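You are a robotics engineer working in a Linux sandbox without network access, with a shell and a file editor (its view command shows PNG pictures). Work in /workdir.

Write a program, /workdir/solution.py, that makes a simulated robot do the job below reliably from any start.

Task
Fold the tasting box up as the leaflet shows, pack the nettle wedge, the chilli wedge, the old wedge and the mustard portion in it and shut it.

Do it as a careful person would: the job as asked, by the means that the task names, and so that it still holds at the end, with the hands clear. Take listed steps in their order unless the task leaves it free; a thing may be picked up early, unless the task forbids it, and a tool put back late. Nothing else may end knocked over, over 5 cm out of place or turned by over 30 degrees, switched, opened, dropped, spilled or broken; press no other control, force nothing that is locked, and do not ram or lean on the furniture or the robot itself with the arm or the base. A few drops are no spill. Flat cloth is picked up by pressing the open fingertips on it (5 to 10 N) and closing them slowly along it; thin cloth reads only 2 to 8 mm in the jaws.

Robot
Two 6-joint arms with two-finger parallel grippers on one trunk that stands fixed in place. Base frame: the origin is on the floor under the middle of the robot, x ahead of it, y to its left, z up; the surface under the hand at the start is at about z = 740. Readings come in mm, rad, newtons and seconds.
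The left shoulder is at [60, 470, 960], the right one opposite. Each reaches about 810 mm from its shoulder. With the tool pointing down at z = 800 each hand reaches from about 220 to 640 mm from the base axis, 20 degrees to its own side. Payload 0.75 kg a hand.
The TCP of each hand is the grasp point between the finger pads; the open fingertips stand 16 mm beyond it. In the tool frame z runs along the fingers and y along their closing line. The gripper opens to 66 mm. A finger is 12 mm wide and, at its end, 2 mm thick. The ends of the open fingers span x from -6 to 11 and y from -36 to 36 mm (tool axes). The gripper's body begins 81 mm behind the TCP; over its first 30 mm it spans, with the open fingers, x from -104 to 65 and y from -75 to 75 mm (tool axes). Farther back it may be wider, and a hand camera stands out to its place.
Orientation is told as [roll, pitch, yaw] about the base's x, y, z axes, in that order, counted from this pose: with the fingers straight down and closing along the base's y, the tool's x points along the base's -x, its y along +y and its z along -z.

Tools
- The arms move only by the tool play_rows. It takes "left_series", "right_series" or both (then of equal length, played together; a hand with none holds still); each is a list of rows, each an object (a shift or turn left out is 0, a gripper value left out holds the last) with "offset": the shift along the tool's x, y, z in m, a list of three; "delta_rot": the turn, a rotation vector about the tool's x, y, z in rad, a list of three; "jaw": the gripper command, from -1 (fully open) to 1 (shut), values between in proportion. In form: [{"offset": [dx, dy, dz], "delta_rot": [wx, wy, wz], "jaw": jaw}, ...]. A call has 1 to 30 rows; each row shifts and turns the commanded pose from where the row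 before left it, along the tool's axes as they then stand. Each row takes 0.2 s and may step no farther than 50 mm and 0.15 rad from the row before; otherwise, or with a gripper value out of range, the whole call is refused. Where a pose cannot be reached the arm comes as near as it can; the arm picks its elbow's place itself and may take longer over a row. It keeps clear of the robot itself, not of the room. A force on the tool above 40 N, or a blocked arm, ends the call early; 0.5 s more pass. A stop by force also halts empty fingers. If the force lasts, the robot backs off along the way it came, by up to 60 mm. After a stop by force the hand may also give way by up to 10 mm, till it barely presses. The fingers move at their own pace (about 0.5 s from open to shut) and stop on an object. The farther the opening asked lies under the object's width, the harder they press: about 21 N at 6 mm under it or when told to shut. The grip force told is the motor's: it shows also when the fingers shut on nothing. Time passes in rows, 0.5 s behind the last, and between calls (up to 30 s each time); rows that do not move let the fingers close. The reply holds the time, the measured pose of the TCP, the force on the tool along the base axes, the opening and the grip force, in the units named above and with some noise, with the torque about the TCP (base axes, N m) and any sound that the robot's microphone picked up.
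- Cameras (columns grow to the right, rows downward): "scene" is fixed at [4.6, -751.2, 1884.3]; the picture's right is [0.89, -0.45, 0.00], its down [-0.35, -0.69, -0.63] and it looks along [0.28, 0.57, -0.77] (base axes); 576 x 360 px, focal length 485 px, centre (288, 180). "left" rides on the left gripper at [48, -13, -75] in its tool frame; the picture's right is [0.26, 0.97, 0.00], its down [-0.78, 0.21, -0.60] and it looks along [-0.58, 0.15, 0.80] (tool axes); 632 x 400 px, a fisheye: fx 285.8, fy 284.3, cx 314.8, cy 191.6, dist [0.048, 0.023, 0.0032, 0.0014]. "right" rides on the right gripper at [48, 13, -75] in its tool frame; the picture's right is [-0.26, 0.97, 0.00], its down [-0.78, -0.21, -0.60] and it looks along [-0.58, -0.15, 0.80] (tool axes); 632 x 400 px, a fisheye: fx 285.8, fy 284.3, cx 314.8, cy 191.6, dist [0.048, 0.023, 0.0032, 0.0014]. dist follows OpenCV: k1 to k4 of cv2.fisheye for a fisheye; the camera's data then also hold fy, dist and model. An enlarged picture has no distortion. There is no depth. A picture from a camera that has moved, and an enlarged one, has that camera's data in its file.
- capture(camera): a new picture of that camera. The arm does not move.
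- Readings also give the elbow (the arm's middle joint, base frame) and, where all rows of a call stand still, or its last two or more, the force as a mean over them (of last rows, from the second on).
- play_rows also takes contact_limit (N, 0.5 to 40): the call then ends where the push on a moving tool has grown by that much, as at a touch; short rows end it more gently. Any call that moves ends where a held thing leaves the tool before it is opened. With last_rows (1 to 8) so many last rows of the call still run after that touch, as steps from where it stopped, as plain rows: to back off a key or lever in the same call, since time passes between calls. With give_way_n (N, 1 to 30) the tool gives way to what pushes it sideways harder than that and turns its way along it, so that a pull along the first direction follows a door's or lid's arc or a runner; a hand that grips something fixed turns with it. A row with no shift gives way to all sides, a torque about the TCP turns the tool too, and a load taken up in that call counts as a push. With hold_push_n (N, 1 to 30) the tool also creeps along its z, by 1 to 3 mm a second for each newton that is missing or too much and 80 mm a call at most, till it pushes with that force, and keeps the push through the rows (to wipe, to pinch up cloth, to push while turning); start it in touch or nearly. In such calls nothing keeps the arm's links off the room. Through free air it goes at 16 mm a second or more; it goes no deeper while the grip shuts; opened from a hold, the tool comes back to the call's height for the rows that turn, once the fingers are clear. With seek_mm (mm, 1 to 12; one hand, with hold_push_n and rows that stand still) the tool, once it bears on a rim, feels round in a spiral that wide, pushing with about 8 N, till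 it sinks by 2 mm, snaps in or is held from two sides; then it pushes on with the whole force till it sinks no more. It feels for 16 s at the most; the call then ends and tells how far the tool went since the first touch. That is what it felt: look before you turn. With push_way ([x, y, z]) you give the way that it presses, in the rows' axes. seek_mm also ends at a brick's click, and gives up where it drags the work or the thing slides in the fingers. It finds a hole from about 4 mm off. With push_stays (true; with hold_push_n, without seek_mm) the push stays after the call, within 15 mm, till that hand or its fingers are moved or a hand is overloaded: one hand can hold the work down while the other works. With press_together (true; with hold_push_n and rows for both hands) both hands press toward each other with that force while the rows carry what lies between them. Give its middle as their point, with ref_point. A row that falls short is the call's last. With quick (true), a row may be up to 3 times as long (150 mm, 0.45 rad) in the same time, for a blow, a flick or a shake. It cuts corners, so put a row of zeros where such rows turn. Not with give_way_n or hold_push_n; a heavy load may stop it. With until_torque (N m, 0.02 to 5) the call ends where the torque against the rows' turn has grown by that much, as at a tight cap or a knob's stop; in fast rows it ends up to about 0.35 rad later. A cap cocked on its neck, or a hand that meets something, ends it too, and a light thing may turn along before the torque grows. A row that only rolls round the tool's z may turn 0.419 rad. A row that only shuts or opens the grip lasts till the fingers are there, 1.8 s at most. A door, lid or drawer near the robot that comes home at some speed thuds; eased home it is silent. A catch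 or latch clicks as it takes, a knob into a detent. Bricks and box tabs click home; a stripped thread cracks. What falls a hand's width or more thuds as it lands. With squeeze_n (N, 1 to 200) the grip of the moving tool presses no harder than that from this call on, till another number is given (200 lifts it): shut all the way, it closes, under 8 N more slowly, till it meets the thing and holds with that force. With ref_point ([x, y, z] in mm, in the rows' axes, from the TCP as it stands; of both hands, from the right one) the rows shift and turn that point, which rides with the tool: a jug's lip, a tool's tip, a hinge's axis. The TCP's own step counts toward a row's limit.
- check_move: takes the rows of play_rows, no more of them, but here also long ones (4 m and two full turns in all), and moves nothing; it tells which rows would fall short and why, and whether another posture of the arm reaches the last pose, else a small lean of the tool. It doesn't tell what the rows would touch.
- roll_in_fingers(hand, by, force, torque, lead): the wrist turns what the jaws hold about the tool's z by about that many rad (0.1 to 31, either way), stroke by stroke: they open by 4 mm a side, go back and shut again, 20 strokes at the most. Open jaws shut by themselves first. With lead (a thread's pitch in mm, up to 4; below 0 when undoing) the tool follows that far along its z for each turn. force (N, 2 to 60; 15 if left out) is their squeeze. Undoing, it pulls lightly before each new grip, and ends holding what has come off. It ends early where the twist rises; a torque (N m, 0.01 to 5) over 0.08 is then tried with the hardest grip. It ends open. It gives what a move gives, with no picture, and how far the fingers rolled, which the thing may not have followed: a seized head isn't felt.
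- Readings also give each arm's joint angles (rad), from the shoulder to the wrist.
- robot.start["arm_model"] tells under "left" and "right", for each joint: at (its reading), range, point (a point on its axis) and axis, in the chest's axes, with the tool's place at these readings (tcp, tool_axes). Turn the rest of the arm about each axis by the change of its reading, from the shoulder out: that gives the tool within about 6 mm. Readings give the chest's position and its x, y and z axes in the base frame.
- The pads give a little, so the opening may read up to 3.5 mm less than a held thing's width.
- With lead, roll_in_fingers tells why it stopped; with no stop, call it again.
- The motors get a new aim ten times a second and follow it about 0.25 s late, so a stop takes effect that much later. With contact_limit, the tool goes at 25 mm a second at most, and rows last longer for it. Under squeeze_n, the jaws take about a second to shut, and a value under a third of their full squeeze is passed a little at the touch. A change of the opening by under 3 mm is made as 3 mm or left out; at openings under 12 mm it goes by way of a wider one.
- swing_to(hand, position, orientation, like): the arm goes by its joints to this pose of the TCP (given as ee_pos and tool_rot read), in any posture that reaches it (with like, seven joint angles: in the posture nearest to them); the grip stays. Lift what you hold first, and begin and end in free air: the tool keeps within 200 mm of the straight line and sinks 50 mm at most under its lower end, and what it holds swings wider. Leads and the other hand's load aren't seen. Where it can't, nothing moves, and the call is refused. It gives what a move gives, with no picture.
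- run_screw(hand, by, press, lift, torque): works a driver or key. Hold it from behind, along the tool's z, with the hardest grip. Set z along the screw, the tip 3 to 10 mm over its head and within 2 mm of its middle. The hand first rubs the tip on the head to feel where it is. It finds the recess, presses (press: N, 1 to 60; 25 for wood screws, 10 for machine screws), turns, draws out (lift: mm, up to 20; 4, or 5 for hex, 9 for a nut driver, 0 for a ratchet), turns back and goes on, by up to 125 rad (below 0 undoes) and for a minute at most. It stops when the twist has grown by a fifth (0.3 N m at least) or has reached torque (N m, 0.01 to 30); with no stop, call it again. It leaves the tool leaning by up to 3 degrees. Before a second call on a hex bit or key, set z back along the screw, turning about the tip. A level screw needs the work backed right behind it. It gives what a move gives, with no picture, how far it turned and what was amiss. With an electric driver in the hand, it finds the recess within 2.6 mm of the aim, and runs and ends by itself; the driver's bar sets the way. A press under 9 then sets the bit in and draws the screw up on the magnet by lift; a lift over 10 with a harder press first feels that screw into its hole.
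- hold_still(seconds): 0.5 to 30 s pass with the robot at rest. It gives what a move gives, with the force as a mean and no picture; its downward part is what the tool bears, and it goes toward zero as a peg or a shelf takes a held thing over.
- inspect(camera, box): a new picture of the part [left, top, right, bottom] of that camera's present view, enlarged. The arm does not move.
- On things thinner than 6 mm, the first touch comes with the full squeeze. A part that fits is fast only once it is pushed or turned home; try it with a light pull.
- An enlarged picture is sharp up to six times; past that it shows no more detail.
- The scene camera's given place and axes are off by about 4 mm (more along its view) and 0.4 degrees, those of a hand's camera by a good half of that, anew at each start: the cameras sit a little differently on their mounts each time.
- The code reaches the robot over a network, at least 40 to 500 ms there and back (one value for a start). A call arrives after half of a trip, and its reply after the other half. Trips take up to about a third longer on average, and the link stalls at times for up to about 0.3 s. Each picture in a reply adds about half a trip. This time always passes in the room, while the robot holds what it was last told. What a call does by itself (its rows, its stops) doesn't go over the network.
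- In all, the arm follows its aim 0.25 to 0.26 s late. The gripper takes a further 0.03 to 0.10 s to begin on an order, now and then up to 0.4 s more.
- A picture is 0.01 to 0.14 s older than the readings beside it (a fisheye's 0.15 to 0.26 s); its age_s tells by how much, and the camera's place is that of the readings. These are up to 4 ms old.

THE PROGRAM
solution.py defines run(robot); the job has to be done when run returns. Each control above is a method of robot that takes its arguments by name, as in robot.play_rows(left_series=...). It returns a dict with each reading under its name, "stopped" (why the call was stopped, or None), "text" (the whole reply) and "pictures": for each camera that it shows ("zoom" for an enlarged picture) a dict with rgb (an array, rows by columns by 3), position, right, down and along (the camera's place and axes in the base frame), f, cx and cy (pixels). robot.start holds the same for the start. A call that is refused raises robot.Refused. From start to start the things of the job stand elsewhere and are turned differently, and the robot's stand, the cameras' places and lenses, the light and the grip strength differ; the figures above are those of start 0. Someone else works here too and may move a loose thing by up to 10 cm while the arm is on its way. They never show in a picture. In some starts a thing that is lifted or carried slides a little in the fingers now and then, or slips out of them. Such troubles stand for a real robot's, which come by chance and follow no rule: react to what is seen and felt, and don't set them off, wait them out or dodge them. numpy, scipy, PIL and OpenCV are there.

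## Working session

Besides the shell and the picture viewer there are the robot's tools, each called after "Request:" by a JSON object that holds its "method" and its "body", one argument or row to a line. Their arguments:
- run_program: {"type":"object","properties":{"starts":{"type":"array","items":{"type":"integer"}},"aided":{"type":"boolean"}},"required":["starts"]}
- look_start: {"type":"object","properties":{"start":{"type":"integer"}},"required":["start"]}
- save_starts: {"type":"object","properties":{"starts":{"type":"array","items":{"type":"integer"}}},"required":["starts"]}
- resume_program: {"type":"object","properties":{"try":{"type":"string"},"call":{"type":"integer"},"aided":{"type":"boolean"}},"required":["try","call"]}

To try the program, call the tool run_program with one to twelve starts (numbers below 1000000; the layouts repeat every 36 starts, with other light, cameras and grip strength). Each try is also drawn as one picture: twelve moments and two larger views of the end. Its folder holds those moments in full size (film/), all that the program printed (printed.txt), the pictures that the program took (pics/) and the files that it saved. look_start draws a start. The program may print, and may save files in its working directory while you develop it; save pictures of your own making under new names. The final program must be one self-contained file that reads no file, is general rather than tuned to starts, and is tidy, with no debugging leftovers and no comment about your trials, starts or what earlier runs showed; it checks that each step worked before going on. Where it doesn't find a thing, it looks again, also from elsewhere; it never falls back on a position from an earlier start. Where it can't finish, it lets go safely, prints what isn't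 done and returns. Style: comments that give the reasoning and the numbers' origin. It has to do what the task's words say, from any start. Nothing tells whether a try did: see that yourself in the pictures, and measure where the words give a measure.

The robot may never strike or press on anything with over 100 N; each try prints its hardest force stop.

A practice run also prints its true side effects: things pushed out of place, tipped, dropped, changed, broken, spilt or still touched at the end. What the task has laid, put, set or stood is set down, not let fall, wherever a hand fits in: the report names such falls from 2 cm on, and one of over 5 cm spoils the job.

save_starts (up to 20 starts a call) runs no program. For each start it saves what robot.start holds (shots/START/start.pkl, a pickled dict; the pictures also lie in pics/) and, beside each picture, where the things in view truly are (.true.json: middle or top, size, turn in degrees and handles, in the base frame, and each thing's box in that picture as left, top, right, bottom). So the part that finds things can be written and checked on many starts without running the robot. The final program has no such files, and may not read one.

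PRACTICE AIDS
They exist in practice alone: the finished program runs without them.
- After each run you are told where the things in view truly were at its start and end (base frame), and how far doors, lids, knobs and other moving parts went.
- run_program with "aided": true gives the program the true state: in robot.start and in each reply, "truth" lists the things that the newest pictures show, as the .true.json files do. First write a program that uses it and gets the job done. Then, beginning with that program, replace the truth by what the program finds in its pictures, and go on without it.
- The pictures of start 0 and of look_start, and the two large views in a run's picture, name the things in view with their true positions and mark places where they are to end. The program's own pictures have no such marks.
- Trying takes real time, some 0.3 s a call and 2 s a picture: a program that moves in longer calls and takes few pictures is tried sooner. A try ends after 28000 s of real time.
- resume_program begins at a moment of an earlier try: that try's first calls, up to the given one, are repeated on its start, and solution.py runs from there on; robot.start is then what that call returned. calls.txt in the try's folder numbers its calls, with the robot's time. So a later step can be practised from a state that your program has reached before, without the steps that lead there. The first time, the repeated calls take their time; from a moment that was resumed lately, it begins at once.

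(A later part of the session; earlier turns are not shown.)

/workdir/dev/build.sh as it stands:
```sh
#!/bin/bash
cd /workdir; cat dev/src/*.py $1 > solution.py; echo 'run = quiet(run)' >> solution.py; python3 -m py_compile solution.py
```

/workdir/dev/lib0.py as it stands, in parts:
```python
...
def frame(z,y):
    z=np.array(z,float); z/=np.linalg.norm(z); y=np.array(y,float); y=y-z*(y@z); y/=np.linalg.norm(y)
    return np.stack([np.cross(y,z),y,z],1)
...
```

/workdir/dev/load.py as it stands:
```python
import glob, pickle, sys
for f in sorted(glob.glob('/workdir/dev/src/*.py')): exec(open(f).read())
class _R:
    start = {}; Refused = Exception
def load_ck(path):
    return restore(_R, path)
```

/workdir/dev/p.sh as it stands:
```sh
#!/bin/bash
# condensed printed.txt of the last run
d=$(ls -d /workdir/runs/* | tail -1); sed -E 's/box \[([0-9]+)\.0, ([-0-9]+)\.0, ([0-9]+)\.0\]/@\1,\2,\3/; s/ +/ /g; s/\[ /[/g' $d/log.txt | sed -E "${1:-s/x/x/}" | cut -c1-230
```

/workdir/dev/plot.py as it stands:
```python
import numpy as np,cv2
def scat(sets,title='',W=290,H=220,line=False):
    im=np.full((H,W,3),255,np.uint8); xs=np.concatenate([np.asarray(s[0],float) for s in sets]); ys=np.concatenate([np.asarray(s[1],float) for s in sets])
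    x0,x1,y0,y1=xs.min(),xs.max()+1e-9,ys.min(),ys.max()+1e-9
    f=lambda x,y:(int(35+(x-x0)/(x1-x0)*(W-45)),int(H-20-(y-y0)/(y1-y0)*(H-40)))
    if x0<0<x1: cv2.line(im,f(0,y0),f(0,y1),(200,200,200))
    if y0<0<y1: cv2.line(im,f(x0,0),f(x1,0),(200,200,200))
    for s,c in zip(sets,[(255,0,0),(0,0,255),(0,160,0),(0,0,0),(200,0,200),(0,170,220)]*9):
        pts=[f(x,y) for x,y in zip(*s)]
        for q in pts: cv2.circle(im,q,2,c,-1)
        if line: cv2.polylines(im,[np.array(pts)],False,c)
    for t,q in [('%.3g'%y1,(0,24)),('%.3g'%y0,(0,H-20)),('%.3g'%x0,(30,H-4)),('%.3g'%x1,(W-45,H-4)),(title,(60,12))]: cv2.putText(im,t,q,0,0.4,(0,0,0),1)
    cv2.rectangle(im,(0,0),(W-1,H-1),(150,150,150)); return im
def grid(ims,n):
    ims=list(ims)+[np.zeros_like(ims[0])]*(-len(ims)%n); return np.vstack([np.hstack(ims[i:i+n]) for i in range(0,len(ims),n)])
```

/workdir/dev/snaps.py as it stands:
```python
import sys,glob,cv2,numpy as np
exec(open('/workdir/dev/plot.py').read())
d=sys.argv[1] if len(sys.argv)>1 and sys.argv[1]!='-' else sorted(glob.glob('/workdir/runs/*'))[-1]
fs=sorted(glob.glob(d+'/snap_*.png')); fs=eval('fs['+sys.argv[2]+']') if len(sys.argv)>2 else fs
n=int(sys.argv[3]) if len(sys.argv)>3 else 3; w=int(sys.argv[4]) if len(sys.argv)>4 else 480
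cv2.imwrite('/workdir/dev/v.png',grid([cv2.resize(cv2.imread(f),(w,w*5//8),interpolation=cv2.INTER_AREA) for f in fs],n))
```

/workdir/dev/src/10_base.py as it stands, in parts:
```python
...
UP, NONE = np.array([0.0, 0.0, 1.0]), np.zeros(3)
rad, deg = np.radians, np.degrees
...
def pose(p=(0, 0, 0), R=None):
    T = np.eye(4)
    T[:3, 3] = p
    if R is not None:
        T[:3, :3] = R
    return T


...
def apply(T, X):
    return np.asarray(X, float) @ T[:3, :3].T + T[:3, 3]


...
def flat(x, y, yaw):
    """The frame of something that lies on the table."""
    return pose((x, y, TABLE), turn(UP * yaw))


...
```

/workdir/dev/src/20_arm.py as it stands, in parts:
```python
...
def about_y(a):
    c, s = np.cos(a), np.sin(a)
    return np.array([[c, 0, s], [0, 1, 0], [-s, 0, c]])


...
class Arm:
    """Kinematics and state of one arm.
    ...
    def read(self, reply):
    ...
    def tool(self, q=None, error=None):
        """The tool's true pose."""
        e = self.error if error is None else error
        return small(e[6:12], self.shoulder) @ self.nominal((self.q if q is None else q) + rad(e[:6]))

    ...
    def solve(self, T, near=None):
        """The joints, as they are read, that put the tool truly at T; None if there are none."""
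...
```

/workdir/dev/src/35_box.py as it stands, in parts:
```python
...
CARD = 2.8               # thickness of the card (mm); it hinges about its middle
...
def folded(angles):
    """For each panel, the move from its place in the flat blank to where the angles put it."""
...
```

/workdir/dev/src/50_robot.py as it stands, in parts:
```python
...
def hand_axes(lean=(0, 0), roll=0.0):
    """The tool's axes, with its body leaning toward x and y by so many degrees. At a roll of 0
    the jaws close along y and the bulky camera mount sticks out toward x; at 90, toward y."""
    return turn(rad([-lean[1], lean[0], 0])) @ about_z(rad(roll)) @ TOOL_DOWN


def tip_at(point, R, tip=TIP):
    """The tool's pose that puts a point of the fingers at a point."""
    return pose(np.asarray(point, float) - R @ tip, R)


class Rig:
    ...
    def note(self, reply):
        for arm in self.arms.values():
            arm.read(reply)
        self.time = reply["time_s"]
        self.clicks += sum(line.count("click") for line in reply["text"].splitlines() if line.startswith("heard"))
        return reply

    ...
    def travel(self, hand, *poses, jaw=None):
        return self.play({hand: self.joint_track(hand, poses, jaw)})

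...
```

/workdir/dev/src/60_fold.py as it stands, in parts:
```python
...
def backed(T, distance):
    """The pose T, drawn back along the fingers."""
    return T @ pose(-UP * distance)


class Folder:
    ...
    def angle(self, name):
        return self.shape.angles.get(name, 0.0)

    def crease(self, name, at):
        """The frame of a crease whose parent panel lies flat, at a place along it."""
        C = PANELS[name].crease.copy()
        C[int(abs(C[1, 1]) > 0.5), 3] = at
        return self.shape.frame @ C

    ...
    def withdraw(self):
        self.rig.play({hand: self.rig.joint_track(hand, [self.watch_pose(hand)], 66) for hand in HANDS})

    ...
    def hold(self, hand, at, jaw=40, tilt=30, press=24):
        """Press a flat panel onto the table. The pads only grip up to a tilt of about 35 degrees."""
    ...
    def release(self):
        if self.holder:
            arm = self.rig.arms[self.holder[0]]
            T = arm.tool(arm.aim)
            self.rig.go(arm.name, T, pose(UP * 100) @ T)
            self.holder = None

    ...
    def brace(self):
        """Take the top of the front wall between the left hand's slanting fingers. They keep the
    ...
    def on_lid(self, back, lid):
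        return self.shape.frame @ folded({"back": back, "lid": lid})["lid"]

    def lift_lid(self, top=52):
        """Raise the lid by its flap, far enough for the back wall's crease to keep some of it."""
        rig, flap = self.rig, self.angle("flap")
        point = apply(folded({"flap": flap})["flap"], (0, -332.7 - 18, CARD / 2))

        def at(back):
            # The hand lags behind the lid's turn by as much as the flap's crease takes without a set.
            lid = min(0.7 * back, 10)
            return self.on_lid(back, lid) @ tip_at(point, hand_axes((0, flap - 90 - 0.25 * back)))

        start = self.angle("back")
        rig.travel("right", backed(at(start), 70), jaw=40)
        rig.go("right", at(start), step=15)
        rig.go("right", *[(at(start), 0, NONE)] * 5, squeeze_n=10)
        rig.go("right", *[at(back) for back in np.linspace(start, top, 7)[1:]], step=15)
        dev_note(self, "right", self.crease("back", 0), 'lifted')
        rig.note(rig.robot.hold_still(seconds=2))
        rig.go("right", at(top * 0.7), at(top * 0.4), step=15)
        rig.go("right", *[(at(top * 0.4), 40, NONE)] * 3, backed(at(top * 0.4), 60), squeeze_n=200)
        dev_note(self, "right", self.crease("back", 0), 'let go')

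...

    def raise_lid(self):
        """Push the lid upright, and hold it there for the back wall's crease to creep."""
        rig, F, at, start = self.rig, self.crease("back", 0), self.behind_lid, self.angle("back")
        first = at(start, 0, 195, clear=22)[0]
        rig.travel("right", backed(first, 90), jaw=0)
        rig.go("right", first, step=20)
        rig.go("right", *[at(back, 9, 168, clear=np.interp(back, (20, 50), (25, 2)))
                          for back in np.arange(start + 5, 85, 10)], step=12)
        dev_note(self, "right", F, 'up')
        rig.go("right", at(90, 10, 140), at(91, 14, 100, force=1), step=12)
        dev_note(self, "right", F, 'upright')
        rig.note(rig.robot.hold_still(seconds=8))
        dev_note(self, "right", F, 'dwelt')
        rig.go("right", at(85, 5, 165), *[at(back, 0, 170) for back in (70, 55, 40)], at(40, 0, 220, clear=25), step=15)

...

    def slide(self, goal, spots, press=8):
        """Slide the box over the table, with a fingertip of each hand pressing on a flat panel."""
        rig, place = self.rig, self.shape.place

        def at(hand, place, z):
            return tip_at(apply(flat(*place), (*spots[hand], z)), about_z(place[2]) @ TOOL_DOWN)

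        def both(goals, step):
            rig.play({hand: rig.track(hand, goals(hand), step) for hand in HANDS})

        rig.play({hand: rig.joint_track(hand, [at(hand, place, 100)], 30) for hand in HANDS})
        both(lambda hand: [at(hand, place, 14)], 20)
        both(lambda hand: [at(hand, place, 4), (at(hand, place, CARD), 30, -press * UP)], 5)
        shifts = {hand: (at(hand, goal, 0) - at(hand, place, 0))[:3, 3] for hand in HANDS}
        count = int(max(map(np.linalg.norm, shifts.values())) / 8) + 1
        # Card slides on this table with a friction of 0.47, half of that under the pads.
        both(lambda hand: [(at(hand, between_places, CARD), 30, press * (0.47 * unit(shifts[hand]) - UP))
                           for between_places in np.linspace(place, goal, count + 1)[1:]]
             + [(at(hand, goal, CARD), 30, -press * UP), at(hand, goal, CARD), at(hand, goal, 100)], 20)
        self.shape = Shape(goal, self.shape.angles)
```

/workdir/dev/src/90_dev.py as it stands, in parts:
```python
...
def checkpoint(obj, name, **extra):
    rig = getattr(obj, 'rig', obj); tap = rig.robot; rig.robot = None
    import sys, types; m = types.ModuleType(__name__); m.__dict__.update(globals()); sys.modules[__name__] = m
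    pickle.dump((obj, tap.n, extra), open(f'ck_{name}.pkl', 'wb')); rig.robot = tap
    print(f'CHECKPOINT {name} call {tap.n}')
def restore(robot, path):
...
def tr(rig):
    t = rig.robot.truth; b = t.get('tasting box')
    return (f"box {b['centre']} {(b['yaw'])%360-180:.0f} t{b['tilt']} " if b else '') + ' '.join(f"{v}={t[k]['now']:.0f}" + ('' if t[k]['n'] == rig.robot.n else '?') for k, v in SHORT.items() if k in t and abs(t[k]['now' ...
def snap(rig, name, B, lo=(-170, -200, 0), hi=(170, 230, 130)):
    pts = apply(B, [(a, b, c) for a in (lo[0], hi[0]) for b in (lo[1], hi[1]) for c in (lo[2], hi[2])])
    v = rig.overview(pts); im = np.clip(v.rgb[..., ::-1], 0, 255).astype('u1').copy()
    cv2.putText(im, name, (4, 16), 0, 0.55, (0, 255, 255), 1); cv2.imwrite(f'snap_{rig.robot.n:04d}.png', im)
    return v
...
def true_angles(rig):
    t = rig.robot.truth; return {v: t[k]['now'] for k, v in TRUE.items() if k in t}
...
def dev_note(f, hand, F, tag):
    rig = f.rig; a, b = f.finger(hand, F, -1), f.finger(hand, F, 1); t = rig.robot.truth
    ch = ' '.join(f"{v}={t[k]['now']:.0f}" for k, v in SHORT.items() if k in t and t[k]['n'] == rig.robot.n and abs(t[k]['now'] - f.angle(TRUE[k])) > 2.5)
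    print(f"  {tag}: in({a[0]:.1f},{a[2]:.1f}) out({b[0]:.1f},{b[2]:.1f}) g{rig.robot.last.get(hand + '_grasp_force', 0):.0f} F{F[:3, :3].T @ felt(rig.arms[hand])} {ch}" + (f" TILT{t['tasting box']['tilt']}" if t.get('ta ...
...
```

```bash
cd /workdir; dev/p.sh 's/ fS=[^ ]* fBE=[^ ]* nS=[^ ]* nBE=[^ ]*//; s/ nFE=90//'; python3 dev/snaps.py - 1:5 2 560
```

```text
 lifted: in(106.8,216.8) out(108.7,218.3) g12 F[-3.2 2.5 -0.9] nS=89 fBE=87 BW=48 LID=14 FL=66
 let go: in(166.5,184.1) out(205.6,193.8) g0 F[-0.4 1.6 -0.2] nS=89 nBE=83 fBE=86 BW=13 FL=73
 up: in(27.5,223.3) out(27.5,223.3) g24 F[-2.6 0.3 -2.3] nS=89 fBE=87 BW=49 LID=43 FL=73
 upright: in(-35.0,196.2) out(-35.0,196.2) g23 F[-12.7 9.9 -28.3] nS=89 nBE=123 fBE=126 BW=35 LID=80 FL=73
 dwelt: in(-26.3,152.5) out(-26.3,152.5) g24 F[-1.1 1.4 -1.1] nS=89 nBE=141 fBE=141 LID=95 nW=104 FL=73
@407,36,741 1 t0 nS=89 fS=90 nBE=83 fBE=86 FW=90 WT=81 IW=98 BW=5 LID=36 nW=104? fW=91? FL=73
CHECKPOINT raised call 550
 brace: in(-9.0,51.2) out(4.0,38.4) g1 F[-1.3 -0.6 -4.6] nS=89 nBE=83 fBE=86 FL=73
 call 556 play_rows [] stopped in row 3 (right hand): the force on the tool passed its limit at 59 N (the readings are from after the stop); the commanded pose is now the measured one
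EXC Stopped('stopped in row 3 (right hand): the force on the tool passed its limit at 59 N (the readings are from after the stop); the commanded pose is now the measured one') [('run', 1450), ('go', 1446), ('lower_lid', 1226), ('g
```

View /workdir/dev/v.png

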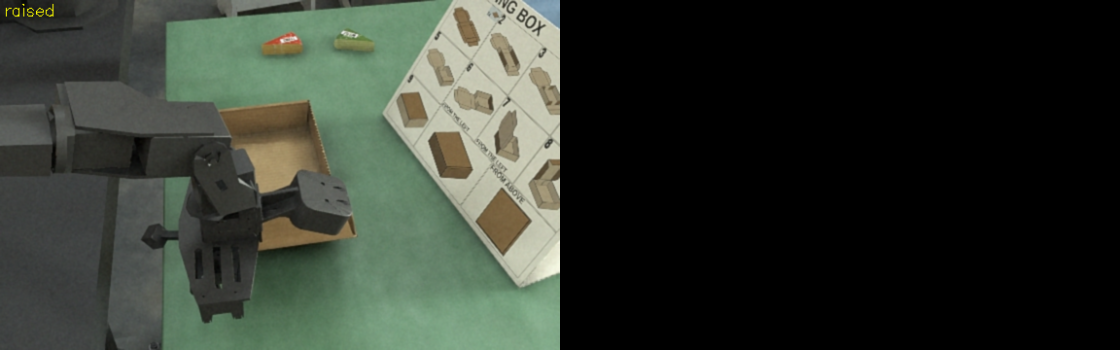

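```bash
cd /workdir; python3 - <<'E'
p='dev/src/60_fold.py'; s=open(p).read()
a=s.index("    def lift_lid(self"); b=s.index("    def slide(self")
s=s[:a]+'''    def raise_lid(self, top=88):
        """Carry the lid upright by its flap, and hold it there for the back wall's crease to creep."""
        rig, flap, start = self.rig, self.angle("flap"), self.angle("back")
        point = apply(folded({"flap": flap})["flap"], (0, -332.7 - 18, CARD / 2))

        def at(back, pull=0):
            # The hand lags behind the lid's turn by as much as the flap's crease takes without a set.
            move = self.on_lid(back, min(0.5 * back, 6))
            R = hand_axes((0, flap - 90 - 0.35 * back)) @ about_y(rad(30))
            return move @ tip_at(point, R), None, -pull * move[:3, 1]

        T = at(start)[0]
        rig.travel("right", backed(T, 70), jaw=40)
        rig.go("right", T, step=15)
        rig.go("right", *[(T, 0, NONE)] * 5, squeeze_n=12)
        # A light pull keeps the lid in line with the back wall, whose crease is the stiffer one.
        for back in np.linspace(start, top, 7)[1:]:
            rig.go("right", at(back, 2), step=15)
            dev_note(self, "right", self.crease("back", 0), 'lifted')
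        rig.note(rig.robot.hold_still(seconds=8))
        rig.go("right", *[at(back) for back in np.linspace(top, 45, 5)[1:]], step=15)
        dev_note(self, "right", self.crease("back", 0), 'back')
        T = rig.arms["right"].tool()
        rig.go("right", *[(T, 40, NONE)] * 3, backed(T, 60), squeeze_n=200)
        dev_note(self, "right", self.crease("back", 0), 'let go')

    def behind_lid(self, back, lid, along, lean, clear=1.5, force=0):
        """The right hand's shut fingertips on the lid's outer face, so far from its crease."""
        move = self.on_lid(back, lid)
        R = self.shape.frame[:3, :3] @ hand_axes((0, -lean))
        return tip_at(apply(move, (0, -149.5 - along, -clear)), R), 0, force * move[:3, 2]

    def lower_lid(self):
        rig, F, at, start = self.rig, self.crease("back", 0), self.behind_lid, self.angle("back")
        first = at(start, 0, 150, 58, 25)[0]
        rig.travel("right", pose((0, -80, 120)) @ first, pose((0, -80, 0)) @ first, jaw=0)
        rig.go("right", first, step=20)
        for back, lid, along in ((start + 5, 3, 150), (65, 6, 140), (72, 6, 100), (78, 6, 50), (90, 6, 45)):
            rig.go("right", at(back, lid, along, 58), step=12)
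            dev_note(self, "right", F, f'up {back:.0f}')
        for lid in (15, 25, 35, 45, 55, 65, 72, 78, 84):
            rig.go("right", at(90, lid, np.interp(lid, (55, 72), (45, 80)), np.interp(lid, (15, 70), (58, 30)), force=4), step=6)
            dev_note(self, "right", F, f'lid {lid}')
            if lid in (35, 72): snap(rig, f'lid{lid}', self.shape.frame, (-120, -150, 0), (120, 150, 200))
        T = rig.arms["left"].tool()
        rig.go("left", T, backed(T, 25), backed(T, 90), step=10)
        dev_note(self, "right", F, 'horn out')
        rig.go("right", at(90, 90, 80, 30, force=5), at(90, 90, 80, 30, force=12), step=5)
        dev_note(self, "right", F, 'pressed')
        rig.note(rig.robot.hold_still(seconds=3))
        rig.go("right", at(90, 90, 80, 30), at(90, 90, 80, 30, 80))
        dev_note(self, "right", F, 'free')

'''+s[b:]
open(p,'w').write(s)
p='dev/src/90_dev.py'; s=open(p).read()
s=s.replace("> 2.5)","> 2.5 and (not getattr(f, 'only', None) or v in f.only))")
open(p,'w').write(s)
E
cat > dev/exp/e37.py <<'E'
def go(f):
    f.only = ('BW', 'LID', 'FL', 'nW', 'fW', 'fBE')
    f.hold('left', (30, 0), press=15, tilt=26); f.raise_lid()
    f.release(); f.shape.angles['back'] = true_angles(f.rig).get('back', 45); print(tr(f.rig))
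    checkpoint(f, 'raised')
    f.brace(); f.lower_lid()
def run(robot):
    f, ex = restore(robot, '/workdir/runs/068_start12/ck_back.pkl'); rig = f.rig; rig.mute = True
    snap(rig, 'before', f.shape.frame, (-150, -380, 0), (150, 120, 100))
    go(f); f.withdraw()
    for k in range(3):
        snap(rig, 'end', f.shape.frame, (-120, -150, 0), (120, 150, 120)); print(rig.time, {k: v['now'] for k, v in rig.robot.truth.items() if k in ('lid', 'back wall', 'lid flap')}); rig.note(rig.robot.hold_still(seconds=15))
E
python3 dev/dry.py dev/exp/e37.py "f=fresh((400,34,0), {'near side':90,'far side':90,'near back ear':85,'far back ear':85,'near wing':92,'far wing':92,'flap':72,**LOCKED}); f.middle=-50; f.withdraw(); f.rig.devang={}; go(f); print({k: round(v) for k, v in WORST.items() if v < 45})" 2>&1 | cut -c1-600 | tail -20; dev/build.sh dev/exp/e37.py
```

```text
   no solution right [ 410. -183.  958.] [ 38.  50.  37.   5. 128.  45.]
left [ -43.  -10.   76.  -30.   40. -120.] [-16.  48. 117.  -1.  72.  50.]
right [ 10. -10.  51.   1.  69. -54.] [ 40.  44. 118.  23. 119.  41.]
Traceback (most recent call last):
  File "/workdir/dev/dry.py", line 39, in <module>
    if len(sys.argv) > 2: exec(sys.argv[2])
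                          ~~~~^^^^^^^^^^^^^
  File "<string>", line 1, in <module>
  File "<string>", line 3, in go
  File "<string>", line 344, in raise_lid
  File "<string>", line 124, in go
  File "<string>", line 97, in track
Trouble: the right hand cannot reach [ 400. -155.  965.]
```

```bash
cd /workdir; sed -i 's/0.35 \* back)) @ about_y(rad(30))/0.35 * back)) @ about_y(rad(-35))/' dev/src/60_fold.py
python3 dev/dry.py dev/exp/e37.py "f=fresh((400,34,0), {'near side':90,'far side':90,'near back ear':85,'far back ear':85,'near wing':92,'far wing':92,'flap':72,**LOCKED}); f.middle=-50; f.withdraw(); f.rig.devang={}; go(f); print({k: round(v) for k, v in WORST.items() if v < 45})" 2>&1 | cut -c1-600 | tail -20; dev/build.sh dev/exp/e37.py
```

```text
   no solution right [ 369. -319.  805.] [  27.   11.  149. -173.   19. -154.]
left [ -43.  -10.   76.  -30.   40. -120.] [-16.  48. 117.  -1.  72.  50.]
right [  16.  -10.   89. -171.   15. -157.] [ 40.  12. 152.  12.  72.  10.]
Traceback (most recent call last):
  File "/workdir/dev/dry.py", line 39, in <module>
    if len(sys.argv) > 2: exec(sys.argv[2])
                          ~~~~^^^^^^^^^^^^^
  File "<string>", line 1, in <module>
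  File "<string>", line 3, in go
  File "<string>", line 340, in raise_lid
  File "<string>", line 124, in go
  File "<string>", line 97, in track
Trouble: the right hand cannot reach [ 400. -304.  759.]
```

```bash
cd /workdir; cat > /tmp/s1.py <<'E'
exec(open('/workdir/dev/load.py').read())
st_ = pickle.load(open('/workdir/shots/33/start.pkl', 'rb')); arm = Arm('right', st_)
flap=72; point = apply(folded({"flap": flap})["flap"], (0, -332.7 - 18, CARD / 2))
for cx, cy in ((400,34),(400,0),(400,-20),(420,0),(380,0)):
  for tilt in (10,15,20,25,30):
    for lag in (0.25,0.35):
        q=None; out=[]; top=0; q5=[]; q4=[]
        for back in np.arange(0,91,3):
            R = hand_axes((0, flap - 90 - lag * back)) @ about_y(rad(-tilt))
            T = flat(cx,cy,0) @ folded({'back':back,'lid':min(.5*back,6)})['lid'] @ tip_at(point, R)
            q = arm.solve(T, q)
            if q is None: break
            top=back; q5.append(deg(q[4])); q4.append(deg(q[3]))
        print(cx,cy,tilt,lag,'top',top,'q5',round(min(q5)),round(max(q5)),'q4',round(min(q4)),round(max(q4)), end=' | ')
    print()
E
python3 /tmp/s1.py
```

```text
400 34 10 0.25 top 66 q5 21 119 q4 -33 42 | 400 34 10 0.35 top 69 q5 21 118 q4 -30 42 | 
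400 34 15 0.25 top 69 q5 14 119 q4 -38 55 | 400 34 15 0.35 top 72 q5 14 118 q4 -35 55 | 
400 34 20 0.25 top 72 q5 8 118 q4 -43 87 | 400 34 20 0.35 top 75 q5 8 117 q4 -40 87 | 
400 34 25 0.25 top 66 q5 -102 9 q4 128 151 | 400 34 25 0.35 top 69 q5 -100 9 q4 128 154 | 
400 34 30 0.25 top 69 q5 -101 16 q4 15 173 | 400 34 30 0.35 top 72 q5 -99 16 q4 13 173 | 
400 0 10 0.25 top 72 q5 22 122 q4 -36 44 | 400 0 10 0.35 top 75 q5 22 121 q4 -33 44 | 
400 0 15 0.25 top 75 q5 16 122 q4 -41 59 | 400 0 15 0.35 top 78 q5 16 120 q4 -38 59 | 
400 0 20 0.25 top 78 q5 9 120 q4 -46 89 | 400 0 20 0.35 top 81 q5 9 119 q4 -42 89 | 
400 0 25 0.25 top 3 q5 5 12 q4 115 132 | 400 0 25 0.35 top 84 q5 4 117 q4 -47 132 | 
400 0 30 0.25 top 72 q5 -100 18 q4 43 172 | 400 0 30 0.35 top 78 q5 -102 18 q4 33 170 | 
400 -20 10 0.25 top 75 q5 23 123 q4 -38 45 | 400 -20 10 0.35 top 78 q5 23 121 q4 -34 45 | 
400 -20 15 0.25 top 78 q5 17 122 q4 -43 60 | 400 -20 15 0.35 top 81 q5 17 120 q4 -39 60 | 
400 -20 20 0.25 top 81 q5 10 120 q4 -47 88 | 400 -20 20 0.35 top 84 q5 10 118 q4 -43 88 | 
400 -20 25 0.25 top 84 q5 4 118 q4 -51 126 | 400 -20 25 0.35 top 87 q5 4 116 q4 -47 126 | 
400 -20 30 0.25 top 87 q5 -4 116 q4 -70 160 | 400 -20 30 0.35 top 90 q5 -5 114 q4 -72 159 | 
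420 0 10 0.25 top 69 q5 24 118 q4 -35 40 | 420 0 10 0.35 top 72 q5 24 117 q4 -32 40 | 
420 0 15 0.25 top 72 q5 17 117 q4 -40 52 | 420 0 15 0.35 top 75 q5 17 116 q4 -36 52 | 
420 0 20 0.25 top 75 q5 11 116 q4 -44 77 | 420 0 20 0.35 top 78 q5 11 114 q4 -41 77 | 
420 0 25 0.25 top 78 q5 5 114 q4 -49 120 | 420 0 25 0.35 top 81 q5 5 113 q4 -45 120 | 
420 0 30 0.25 top 72 q5 -100 15 q4 52 164 | 420 0 30 0.35 top 78 q5 -102 15 q4 37 162 | 
380 0 10 0.25 top 72 q5 20 120 q4 -34 48 | 380 0 10 0.35 top 75 q5 20 118 q4 -31 48 | 
380 0 15 0.25 top 75 q5 14 120 q4 -39 66 | 380 0 15 0.35 top 78 q5 14 118 q4 -36 66 | 
380 0 20 0.25 top 78 q5 7 119 q4 -44 101 | 380 0 20 0.35 top 81 q5 8 117 q4 -40 101 | 
380 0 25 0.25 top 69 q5 -101 13 q4 138 158 | 380 0 25 0.35 top 75 q5 -103 13 q4 137 171 | 
380 0 30 0.25 top 0 q5 20 20 q4 165 165 | 380 0 30 0.35 top 0 q5 20 20 q4 165 165 | 
```

```bash
cd /workdir; sed -i 's/0.35 \* back)) @ about_y(rad(-35))/0.35 * back)) @ about_y(rad(-14))/' dev/src/60_fold.py
python3 - <<'E'
p='/workdir/dev/src/60_fold.py'; s=open(p).read()
s=s.replace("def raise_lid(self, top=88):","def raise_lid(self):")
s=s.replace("""        T = at(start)[0]
        rig.travel("right", backed(T, 70), jaw=40)""","""        T = at(start)[0]
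        top = max(back for back in range(50, 89, 2) if rig.arms["right"].solve(at(back + 2)[0]) is not None)
        rig.travel("right", backed(T, 70), jaw=40)""")
s=s.replace("np.linspace(top, 45, 5)[1:]","np.linspace(top, top / 2, 5)[1:]")
s=s.replace("for back, lid, along in ((start + 5, 3, 150), (65, 6, 140)","for back, lid, along in ((start + 5, 3, 150), (50, 5, 150), (63, 6, 140)")
open(p,'w').write(s)
E
python3 dev/dry.py dev/exp/e37.py "f=fresh((400,34,0), {'near side':90,'far side':90,'near back ear':85,'far back ear':85,'near wing':92,'far wing':92,'flap':72,**LOCKED}); f.middle=-50; f.withdraw(); f.rig.devang={}; true_angles=lambda r:{'back':30}; go(f); print({k: round(v) for k, v in WORST.items() if v < 45})" 2>&1 | grep -v 'no solu' | cut -c1-600 | tail -20; dev/build.sh dev/exp/e37.py
```

```text
{'l-singular': 39, 'r-q5': 12, 'r-singular': 15, 'r-reach': 16, 'l-q2': 22, 'r-q2': 26, 'r-q3': 44}
left [ -43.  -10.   76.  -76.   39. -120.] [-16.  48. 117.  -1.  72.  50.]
right [ -7. -10.  37. -32.  15. -57.] [ 59.  47. 134.  90. 114.  53.]
```

Request:
{"method": "resume_program", "body": {
  "try": "068_start12",
  "call": 530,
  "aided": true
}}

```text
start 12: the program ran to its end; ended at 1165 s after 55 calls; force stops 0; side effects: none; picture: runs/071_start12/film.png
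truly, at the start (base frame, mm): tasting box middle [476.0, 30.0, 741.0], turned -176.0 degrees; nettle wedge middle [631.0, 374.0, 752.0], turned 144.0 degrees; tasting box inside top [476.0, 28.0, 743.0], turned -176.0 degrees; chilli wedge middle [477.0, 384.0, 752.0], turned 13.0 degrees; old wedge middle [637.0, -422.0, 752.0], turned 125.0 degrees; mustard portion middle [459.0, -405.0, 752.0], turned -174.0 degrees; tasting box right front ear middle [349.0, 143.0, 741.0], turned to -0.0 degrees (shut 90.0, open 0.0); tasting box wall top middle [464.0, 182.0, 741.0], turned to -0.0 degrees (shut 90.0, open 0.0); tasting box right back ear middle [367.0, -101.0, 741.0], turned to 0.0 degrees (shut 90.0, open 0.0); tasting box inner wall middle [462.0, 212.0, 741.0], turned to -0.0 degrees (shut 90.0, open 0.0); tasting box front wall middle [466.0, 153.0, 741.0], turned to -0.0 degrees (shut 90.0, open 0.0); tasting box right lid wing middle [386.0, -222.0, 741.0], turned to 0.0 degrees (shut 90.0, open 0.0); tasting box right side middle [358.0, 21.0, 741.0], turned to 0.0 degrees (shut 90.0, open 0.0); tasting box back wall middle [485.0, -93.0, 741.0], turned to -0.0 degrees (shut 90.0, open 0.0); tasting box lid middle [494.0, -211.0, 741.0], turned to 0.0 degrees (shut 90.0, open 0.0); tasting box left front ear middle [584.0, 161.0, 741.0], turned to -0.0 degrees (shut 90.0, open 0.0)
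truly, at the end (base frame, mm): tasting box middle [404.0, 264.0, 741.0], turned -179.0 degrees; nettle wedge middle [631.0, 374.0, 752.0], turned 144.0 degrees; chilli wedge middle [477.0, 384.0, 752.0], turned 13.0 degrees; old wedge middle [637.0, -422.0, 752.0], turned 125.0 degrees; mustard portion middle [459.0, -405.0, 752.0], turned -174.0 degrees; tasting box lid flap middle [410.0, 0.0, 920.0], turned to 67.2 degrees (shut 90.0, open 0.0); tasting box right lid wing middle [322.0, 69.0, 855.0], turned to 92.0 degrees (shut 90.0, open 0.0); tasting box lid middle [409.0, 60.0, 837.0], turned to 4.3 degrees (shut 90.0, open 0.0); tasting box left lid wing middle [495.0, 73.0, 855.0], turned to 91.1 degrees (shut 90.0, open 0.0); tasting box right back ear middle [343.0, 167.0, 769.0], turned to 85.0 degrees (shut 90.0, open 0.0); tasting box back wall middle [407.0, 147.0, 758.0], turned to 38.7 degrees (shut 90.0, open 0.0); tasting box left back ear middle [468.0, 171.0, 768.0], turned to 85.8 degrees (shut 90.0, open 0.0); tasting box right side middle [312.0, 262.0, 768.0], turned to 89.0 degrees (shut 90.0, open 0.0); tasting box left side middle [495.0, 267.0, 768.0], turned to 89.6 degrees (shut 90.0, open 0.0); tasting box wall top middle [402.0, 358.0, 795.0], turned to 85.1 degrees (shut 90.0, open 0.0); tasting box inner wall middle [402.0, 354.0, 769.0], turned to 94.1 degrees (shut 90.0, open 0.0)
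truly, parts that move: tasting box right front ear turns from 90 (shut) to 0 (open) degrees: -0 at the start, -0 to -0 on the way, -0 at the end; tasting box wall top turns from 90 (shut) to 0 (open) degrees: -0 at the start, -0 to 85.1 on the way, 85.1 at the end; tasting box right back ear turns from 90 (shut) to 0 (open) degrees: 0 at the start, 0 to 114.9 on the way, 85 at the end; tasting box inner wall turns from 90 (shut) to 0 (open) degrees: -0 at the start, -0 to 97.9 on the way, 94.1 at the end; tasting box front wall turns from 90 (shut) to 0 (open) degrees: -0 at the start, -0 to 90.5 on the way, 90.5 at the end; tasting box right lid wing turns from 90 (shut) to 0 (open) degrees: 0 at the start, 0 to 92.1 on the way, 92 at the end; tasting box right side turns from 90 (shut) to 0 (open) degrees: 0 at the start, 0 to 90 on the way, 89 at the end; tasting box back wall turns from 90 (shut) to 0 (open) degrees: -0 at the start, -0 to 91.3 on the way, 38.7 at the end
1118.2 {'lid': 4.3, 'back wall': 38.7, 'lid flap': 67.2}
1133.9 {'lid': 4.3, 'back wall': 38.7, 'lid flap': 67.2}
1149.7 {'lid': 4.3, 'back wall': 38.7, 'lid flap': 67.2}
```

```bash
cd /workdir; dev/p.sh 's/ fS=[^ ]* fBE=[^ ]* nS=[^ ]* nBE=[^ ]*//; s/ nFE=90//'; python3 dev/snaps.py - 1:4 3 460
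```

```text
 lifted: in(226.0,82.1) out(228.2,82.2) g14 F[0.3 1.8 -2.1] fBE=85 BW=10 LID=7 FL=74
 lifted: in(205.7,125.8) out(207.9,126.1) g14 F[-0.3 2.5 -2. ] fBE=85 BW=18 LID=12 FL=69
 lifted: in(178.8,162.3) out(180.9,162.9) g14 F[-0.8 1.5 0.5] fBE=85 BW=27 LID=14 FL=66
 lifted: in(144.3,194.5) out(146.3,195.4) g14 F[-2.2 2.6 -0. ] fBE=86 BW=38 LID=15 FL=62
 lifted: in(103.3,220.2) out(105.3,221.4) g14 F[-2.7 2.6 -0.8] fBE=87 BW=49 LID=15 FL=59
 lifted: in(56.7,237.6) out(58.6,239.1) g13 F[-0.9 0.7 -1.6] BW=60 LID=17 FL=54
 back: in(177.6,164.8) out(179.9,165.4) g13 F[-2.5 2.8 -3.8] fBE=86 BW=33 LID=7 FL=67
 let go: in(142.9,215.7) out(181.6,226.9) g0 F[-0.8 1.6 -1. ] fBE=86 BW=21 FL=67
@406,34,741 0 t0 nS=89 fS=90 nBE=83 fBE=86 FW=90 WT=81 IW=98 BW=21 LID=7? nW=92 fW=91? FL=67
CHECKPOINT raised call 548
 brace: in(-10.0,51.7) out(3.2,38.7) g2 F[-0.5 -0.1 -4.4] fBE=86 LID=3 FL=67
 up 26: in(180.7,96.8) out(180.7,96.8) g24 F[-0.3 -0.9 -0.7] BW=28 LID=5 FL=67
 up 50: in(123.5,163.7) out(123.5,163.7) g24 F[-1. 0.3 -0.8] BW=45 LID=9 FL=67
 up 63: in(78.2,179.2) out(78.2,179.2) g24 F[-1.3 0.3 -1. ] BW=57 LID=12 FL=67
 up 72: in(40.1,149.2) out(40.1,149.2) g25 F[0.6 -0.8 0.3] fBE=86 BW=35 LID=6 fW=91 TILT26
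 up 78: in(22.7,103.2) out(22.7,103.2) g24 F[-2.7 0.2 -1.3] fBE=87 BW=50 LID=5 fW=91 TILT17
 up 90: in(3.7,99.4) out(3.7,99.4) g24 F[-3.8 0.1 -1.2] BW=75 LID=5 fW=91 TILT14
 lid 15: in(-11.6,99.0) out(-11.6,99.0) g24 F[-1.6 -0.5 -0.4] BW=90 LID=5 fW=91 TILT14
 lid 25: in(-13.7,96.0) out(-13.7,96.0) g24 F[-5.5 0.2 -2.1] BW=90 LID=5 fW=91 TILT13
 lid 35: in(-15.8,92.2) out(-15.8,92.2) g24 F[-10.1 2. -4.9] BW=90 LID=5 fW=91 TILT12
 lid 45: in(-16.2,85.6) out(-16.2,85.6) g24 F[-12.2 1.5 -5.1] BW=90 LID=5 fW=91 TILT10
 lid 55: in(-16.1,78.5) out(-16.1,78.5) g24 F[-14.5 1.7 -6. ] BW=90 LID=5 fW=91 TILT8
 lid 65: in(-22.9,78.5) out(-22.9,78.5) g24 F[-23. 3.2 -9.1] fBE=101 BW=91 LID=5 fW=91 TILT8
 lid 72: in(-28.3,74.4) out(-28.3,74.4) g24 F[-25.9 1.8 -9.5] fBE=113 BW=91 LID=5 fW=91 TILT6
 lid 78: in(-27.9,64.0) out(-27.9,64.0) g24 F[-26.4 1.8 -8.9] fBE=115 BW=91 LID=8 fW=91 TILT3
 lid 84: in(-28.4,54.2) out(-28.4,54.2) g24 F[-25.8 1.2 -8. ] fBE=115 BW=91 LID=11 fW=91
 call 572 play_rows [] stopped in row 14 (left hand): the held thing left the tool; the commanded pose is now the measured one
 horn out: in(-78.2,60.8) out(-78.2,60.8) g24 F[0.1 0.1 -1.2] fBE=87 BW=50 LID=6 fW=91 FL=67
 pressed: in(-71.7,40.9) out(-71.7,40.9) g24 F[-3.1 2.1 -5.4] fBE=87 BW=47 LID=6 fW=91 FL=67
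 free: in(-80.3,135.6) out(-80.3,135.6) g24 F[-0.2 0.4 -0. ] fBE=87 BW=47 LID=5 fW=91 FL=67
1118.2 {'lid': 4.3, 'back wall': 38.7, 'lid flap': 67.2}
1133.9 {'lid': 4.3, 'back wall': 38.7, 'lid flap': 67.2}
1149.7 {'lid': 4.3, 'back wall': 38.7, 'lid flap': 67.2}
```

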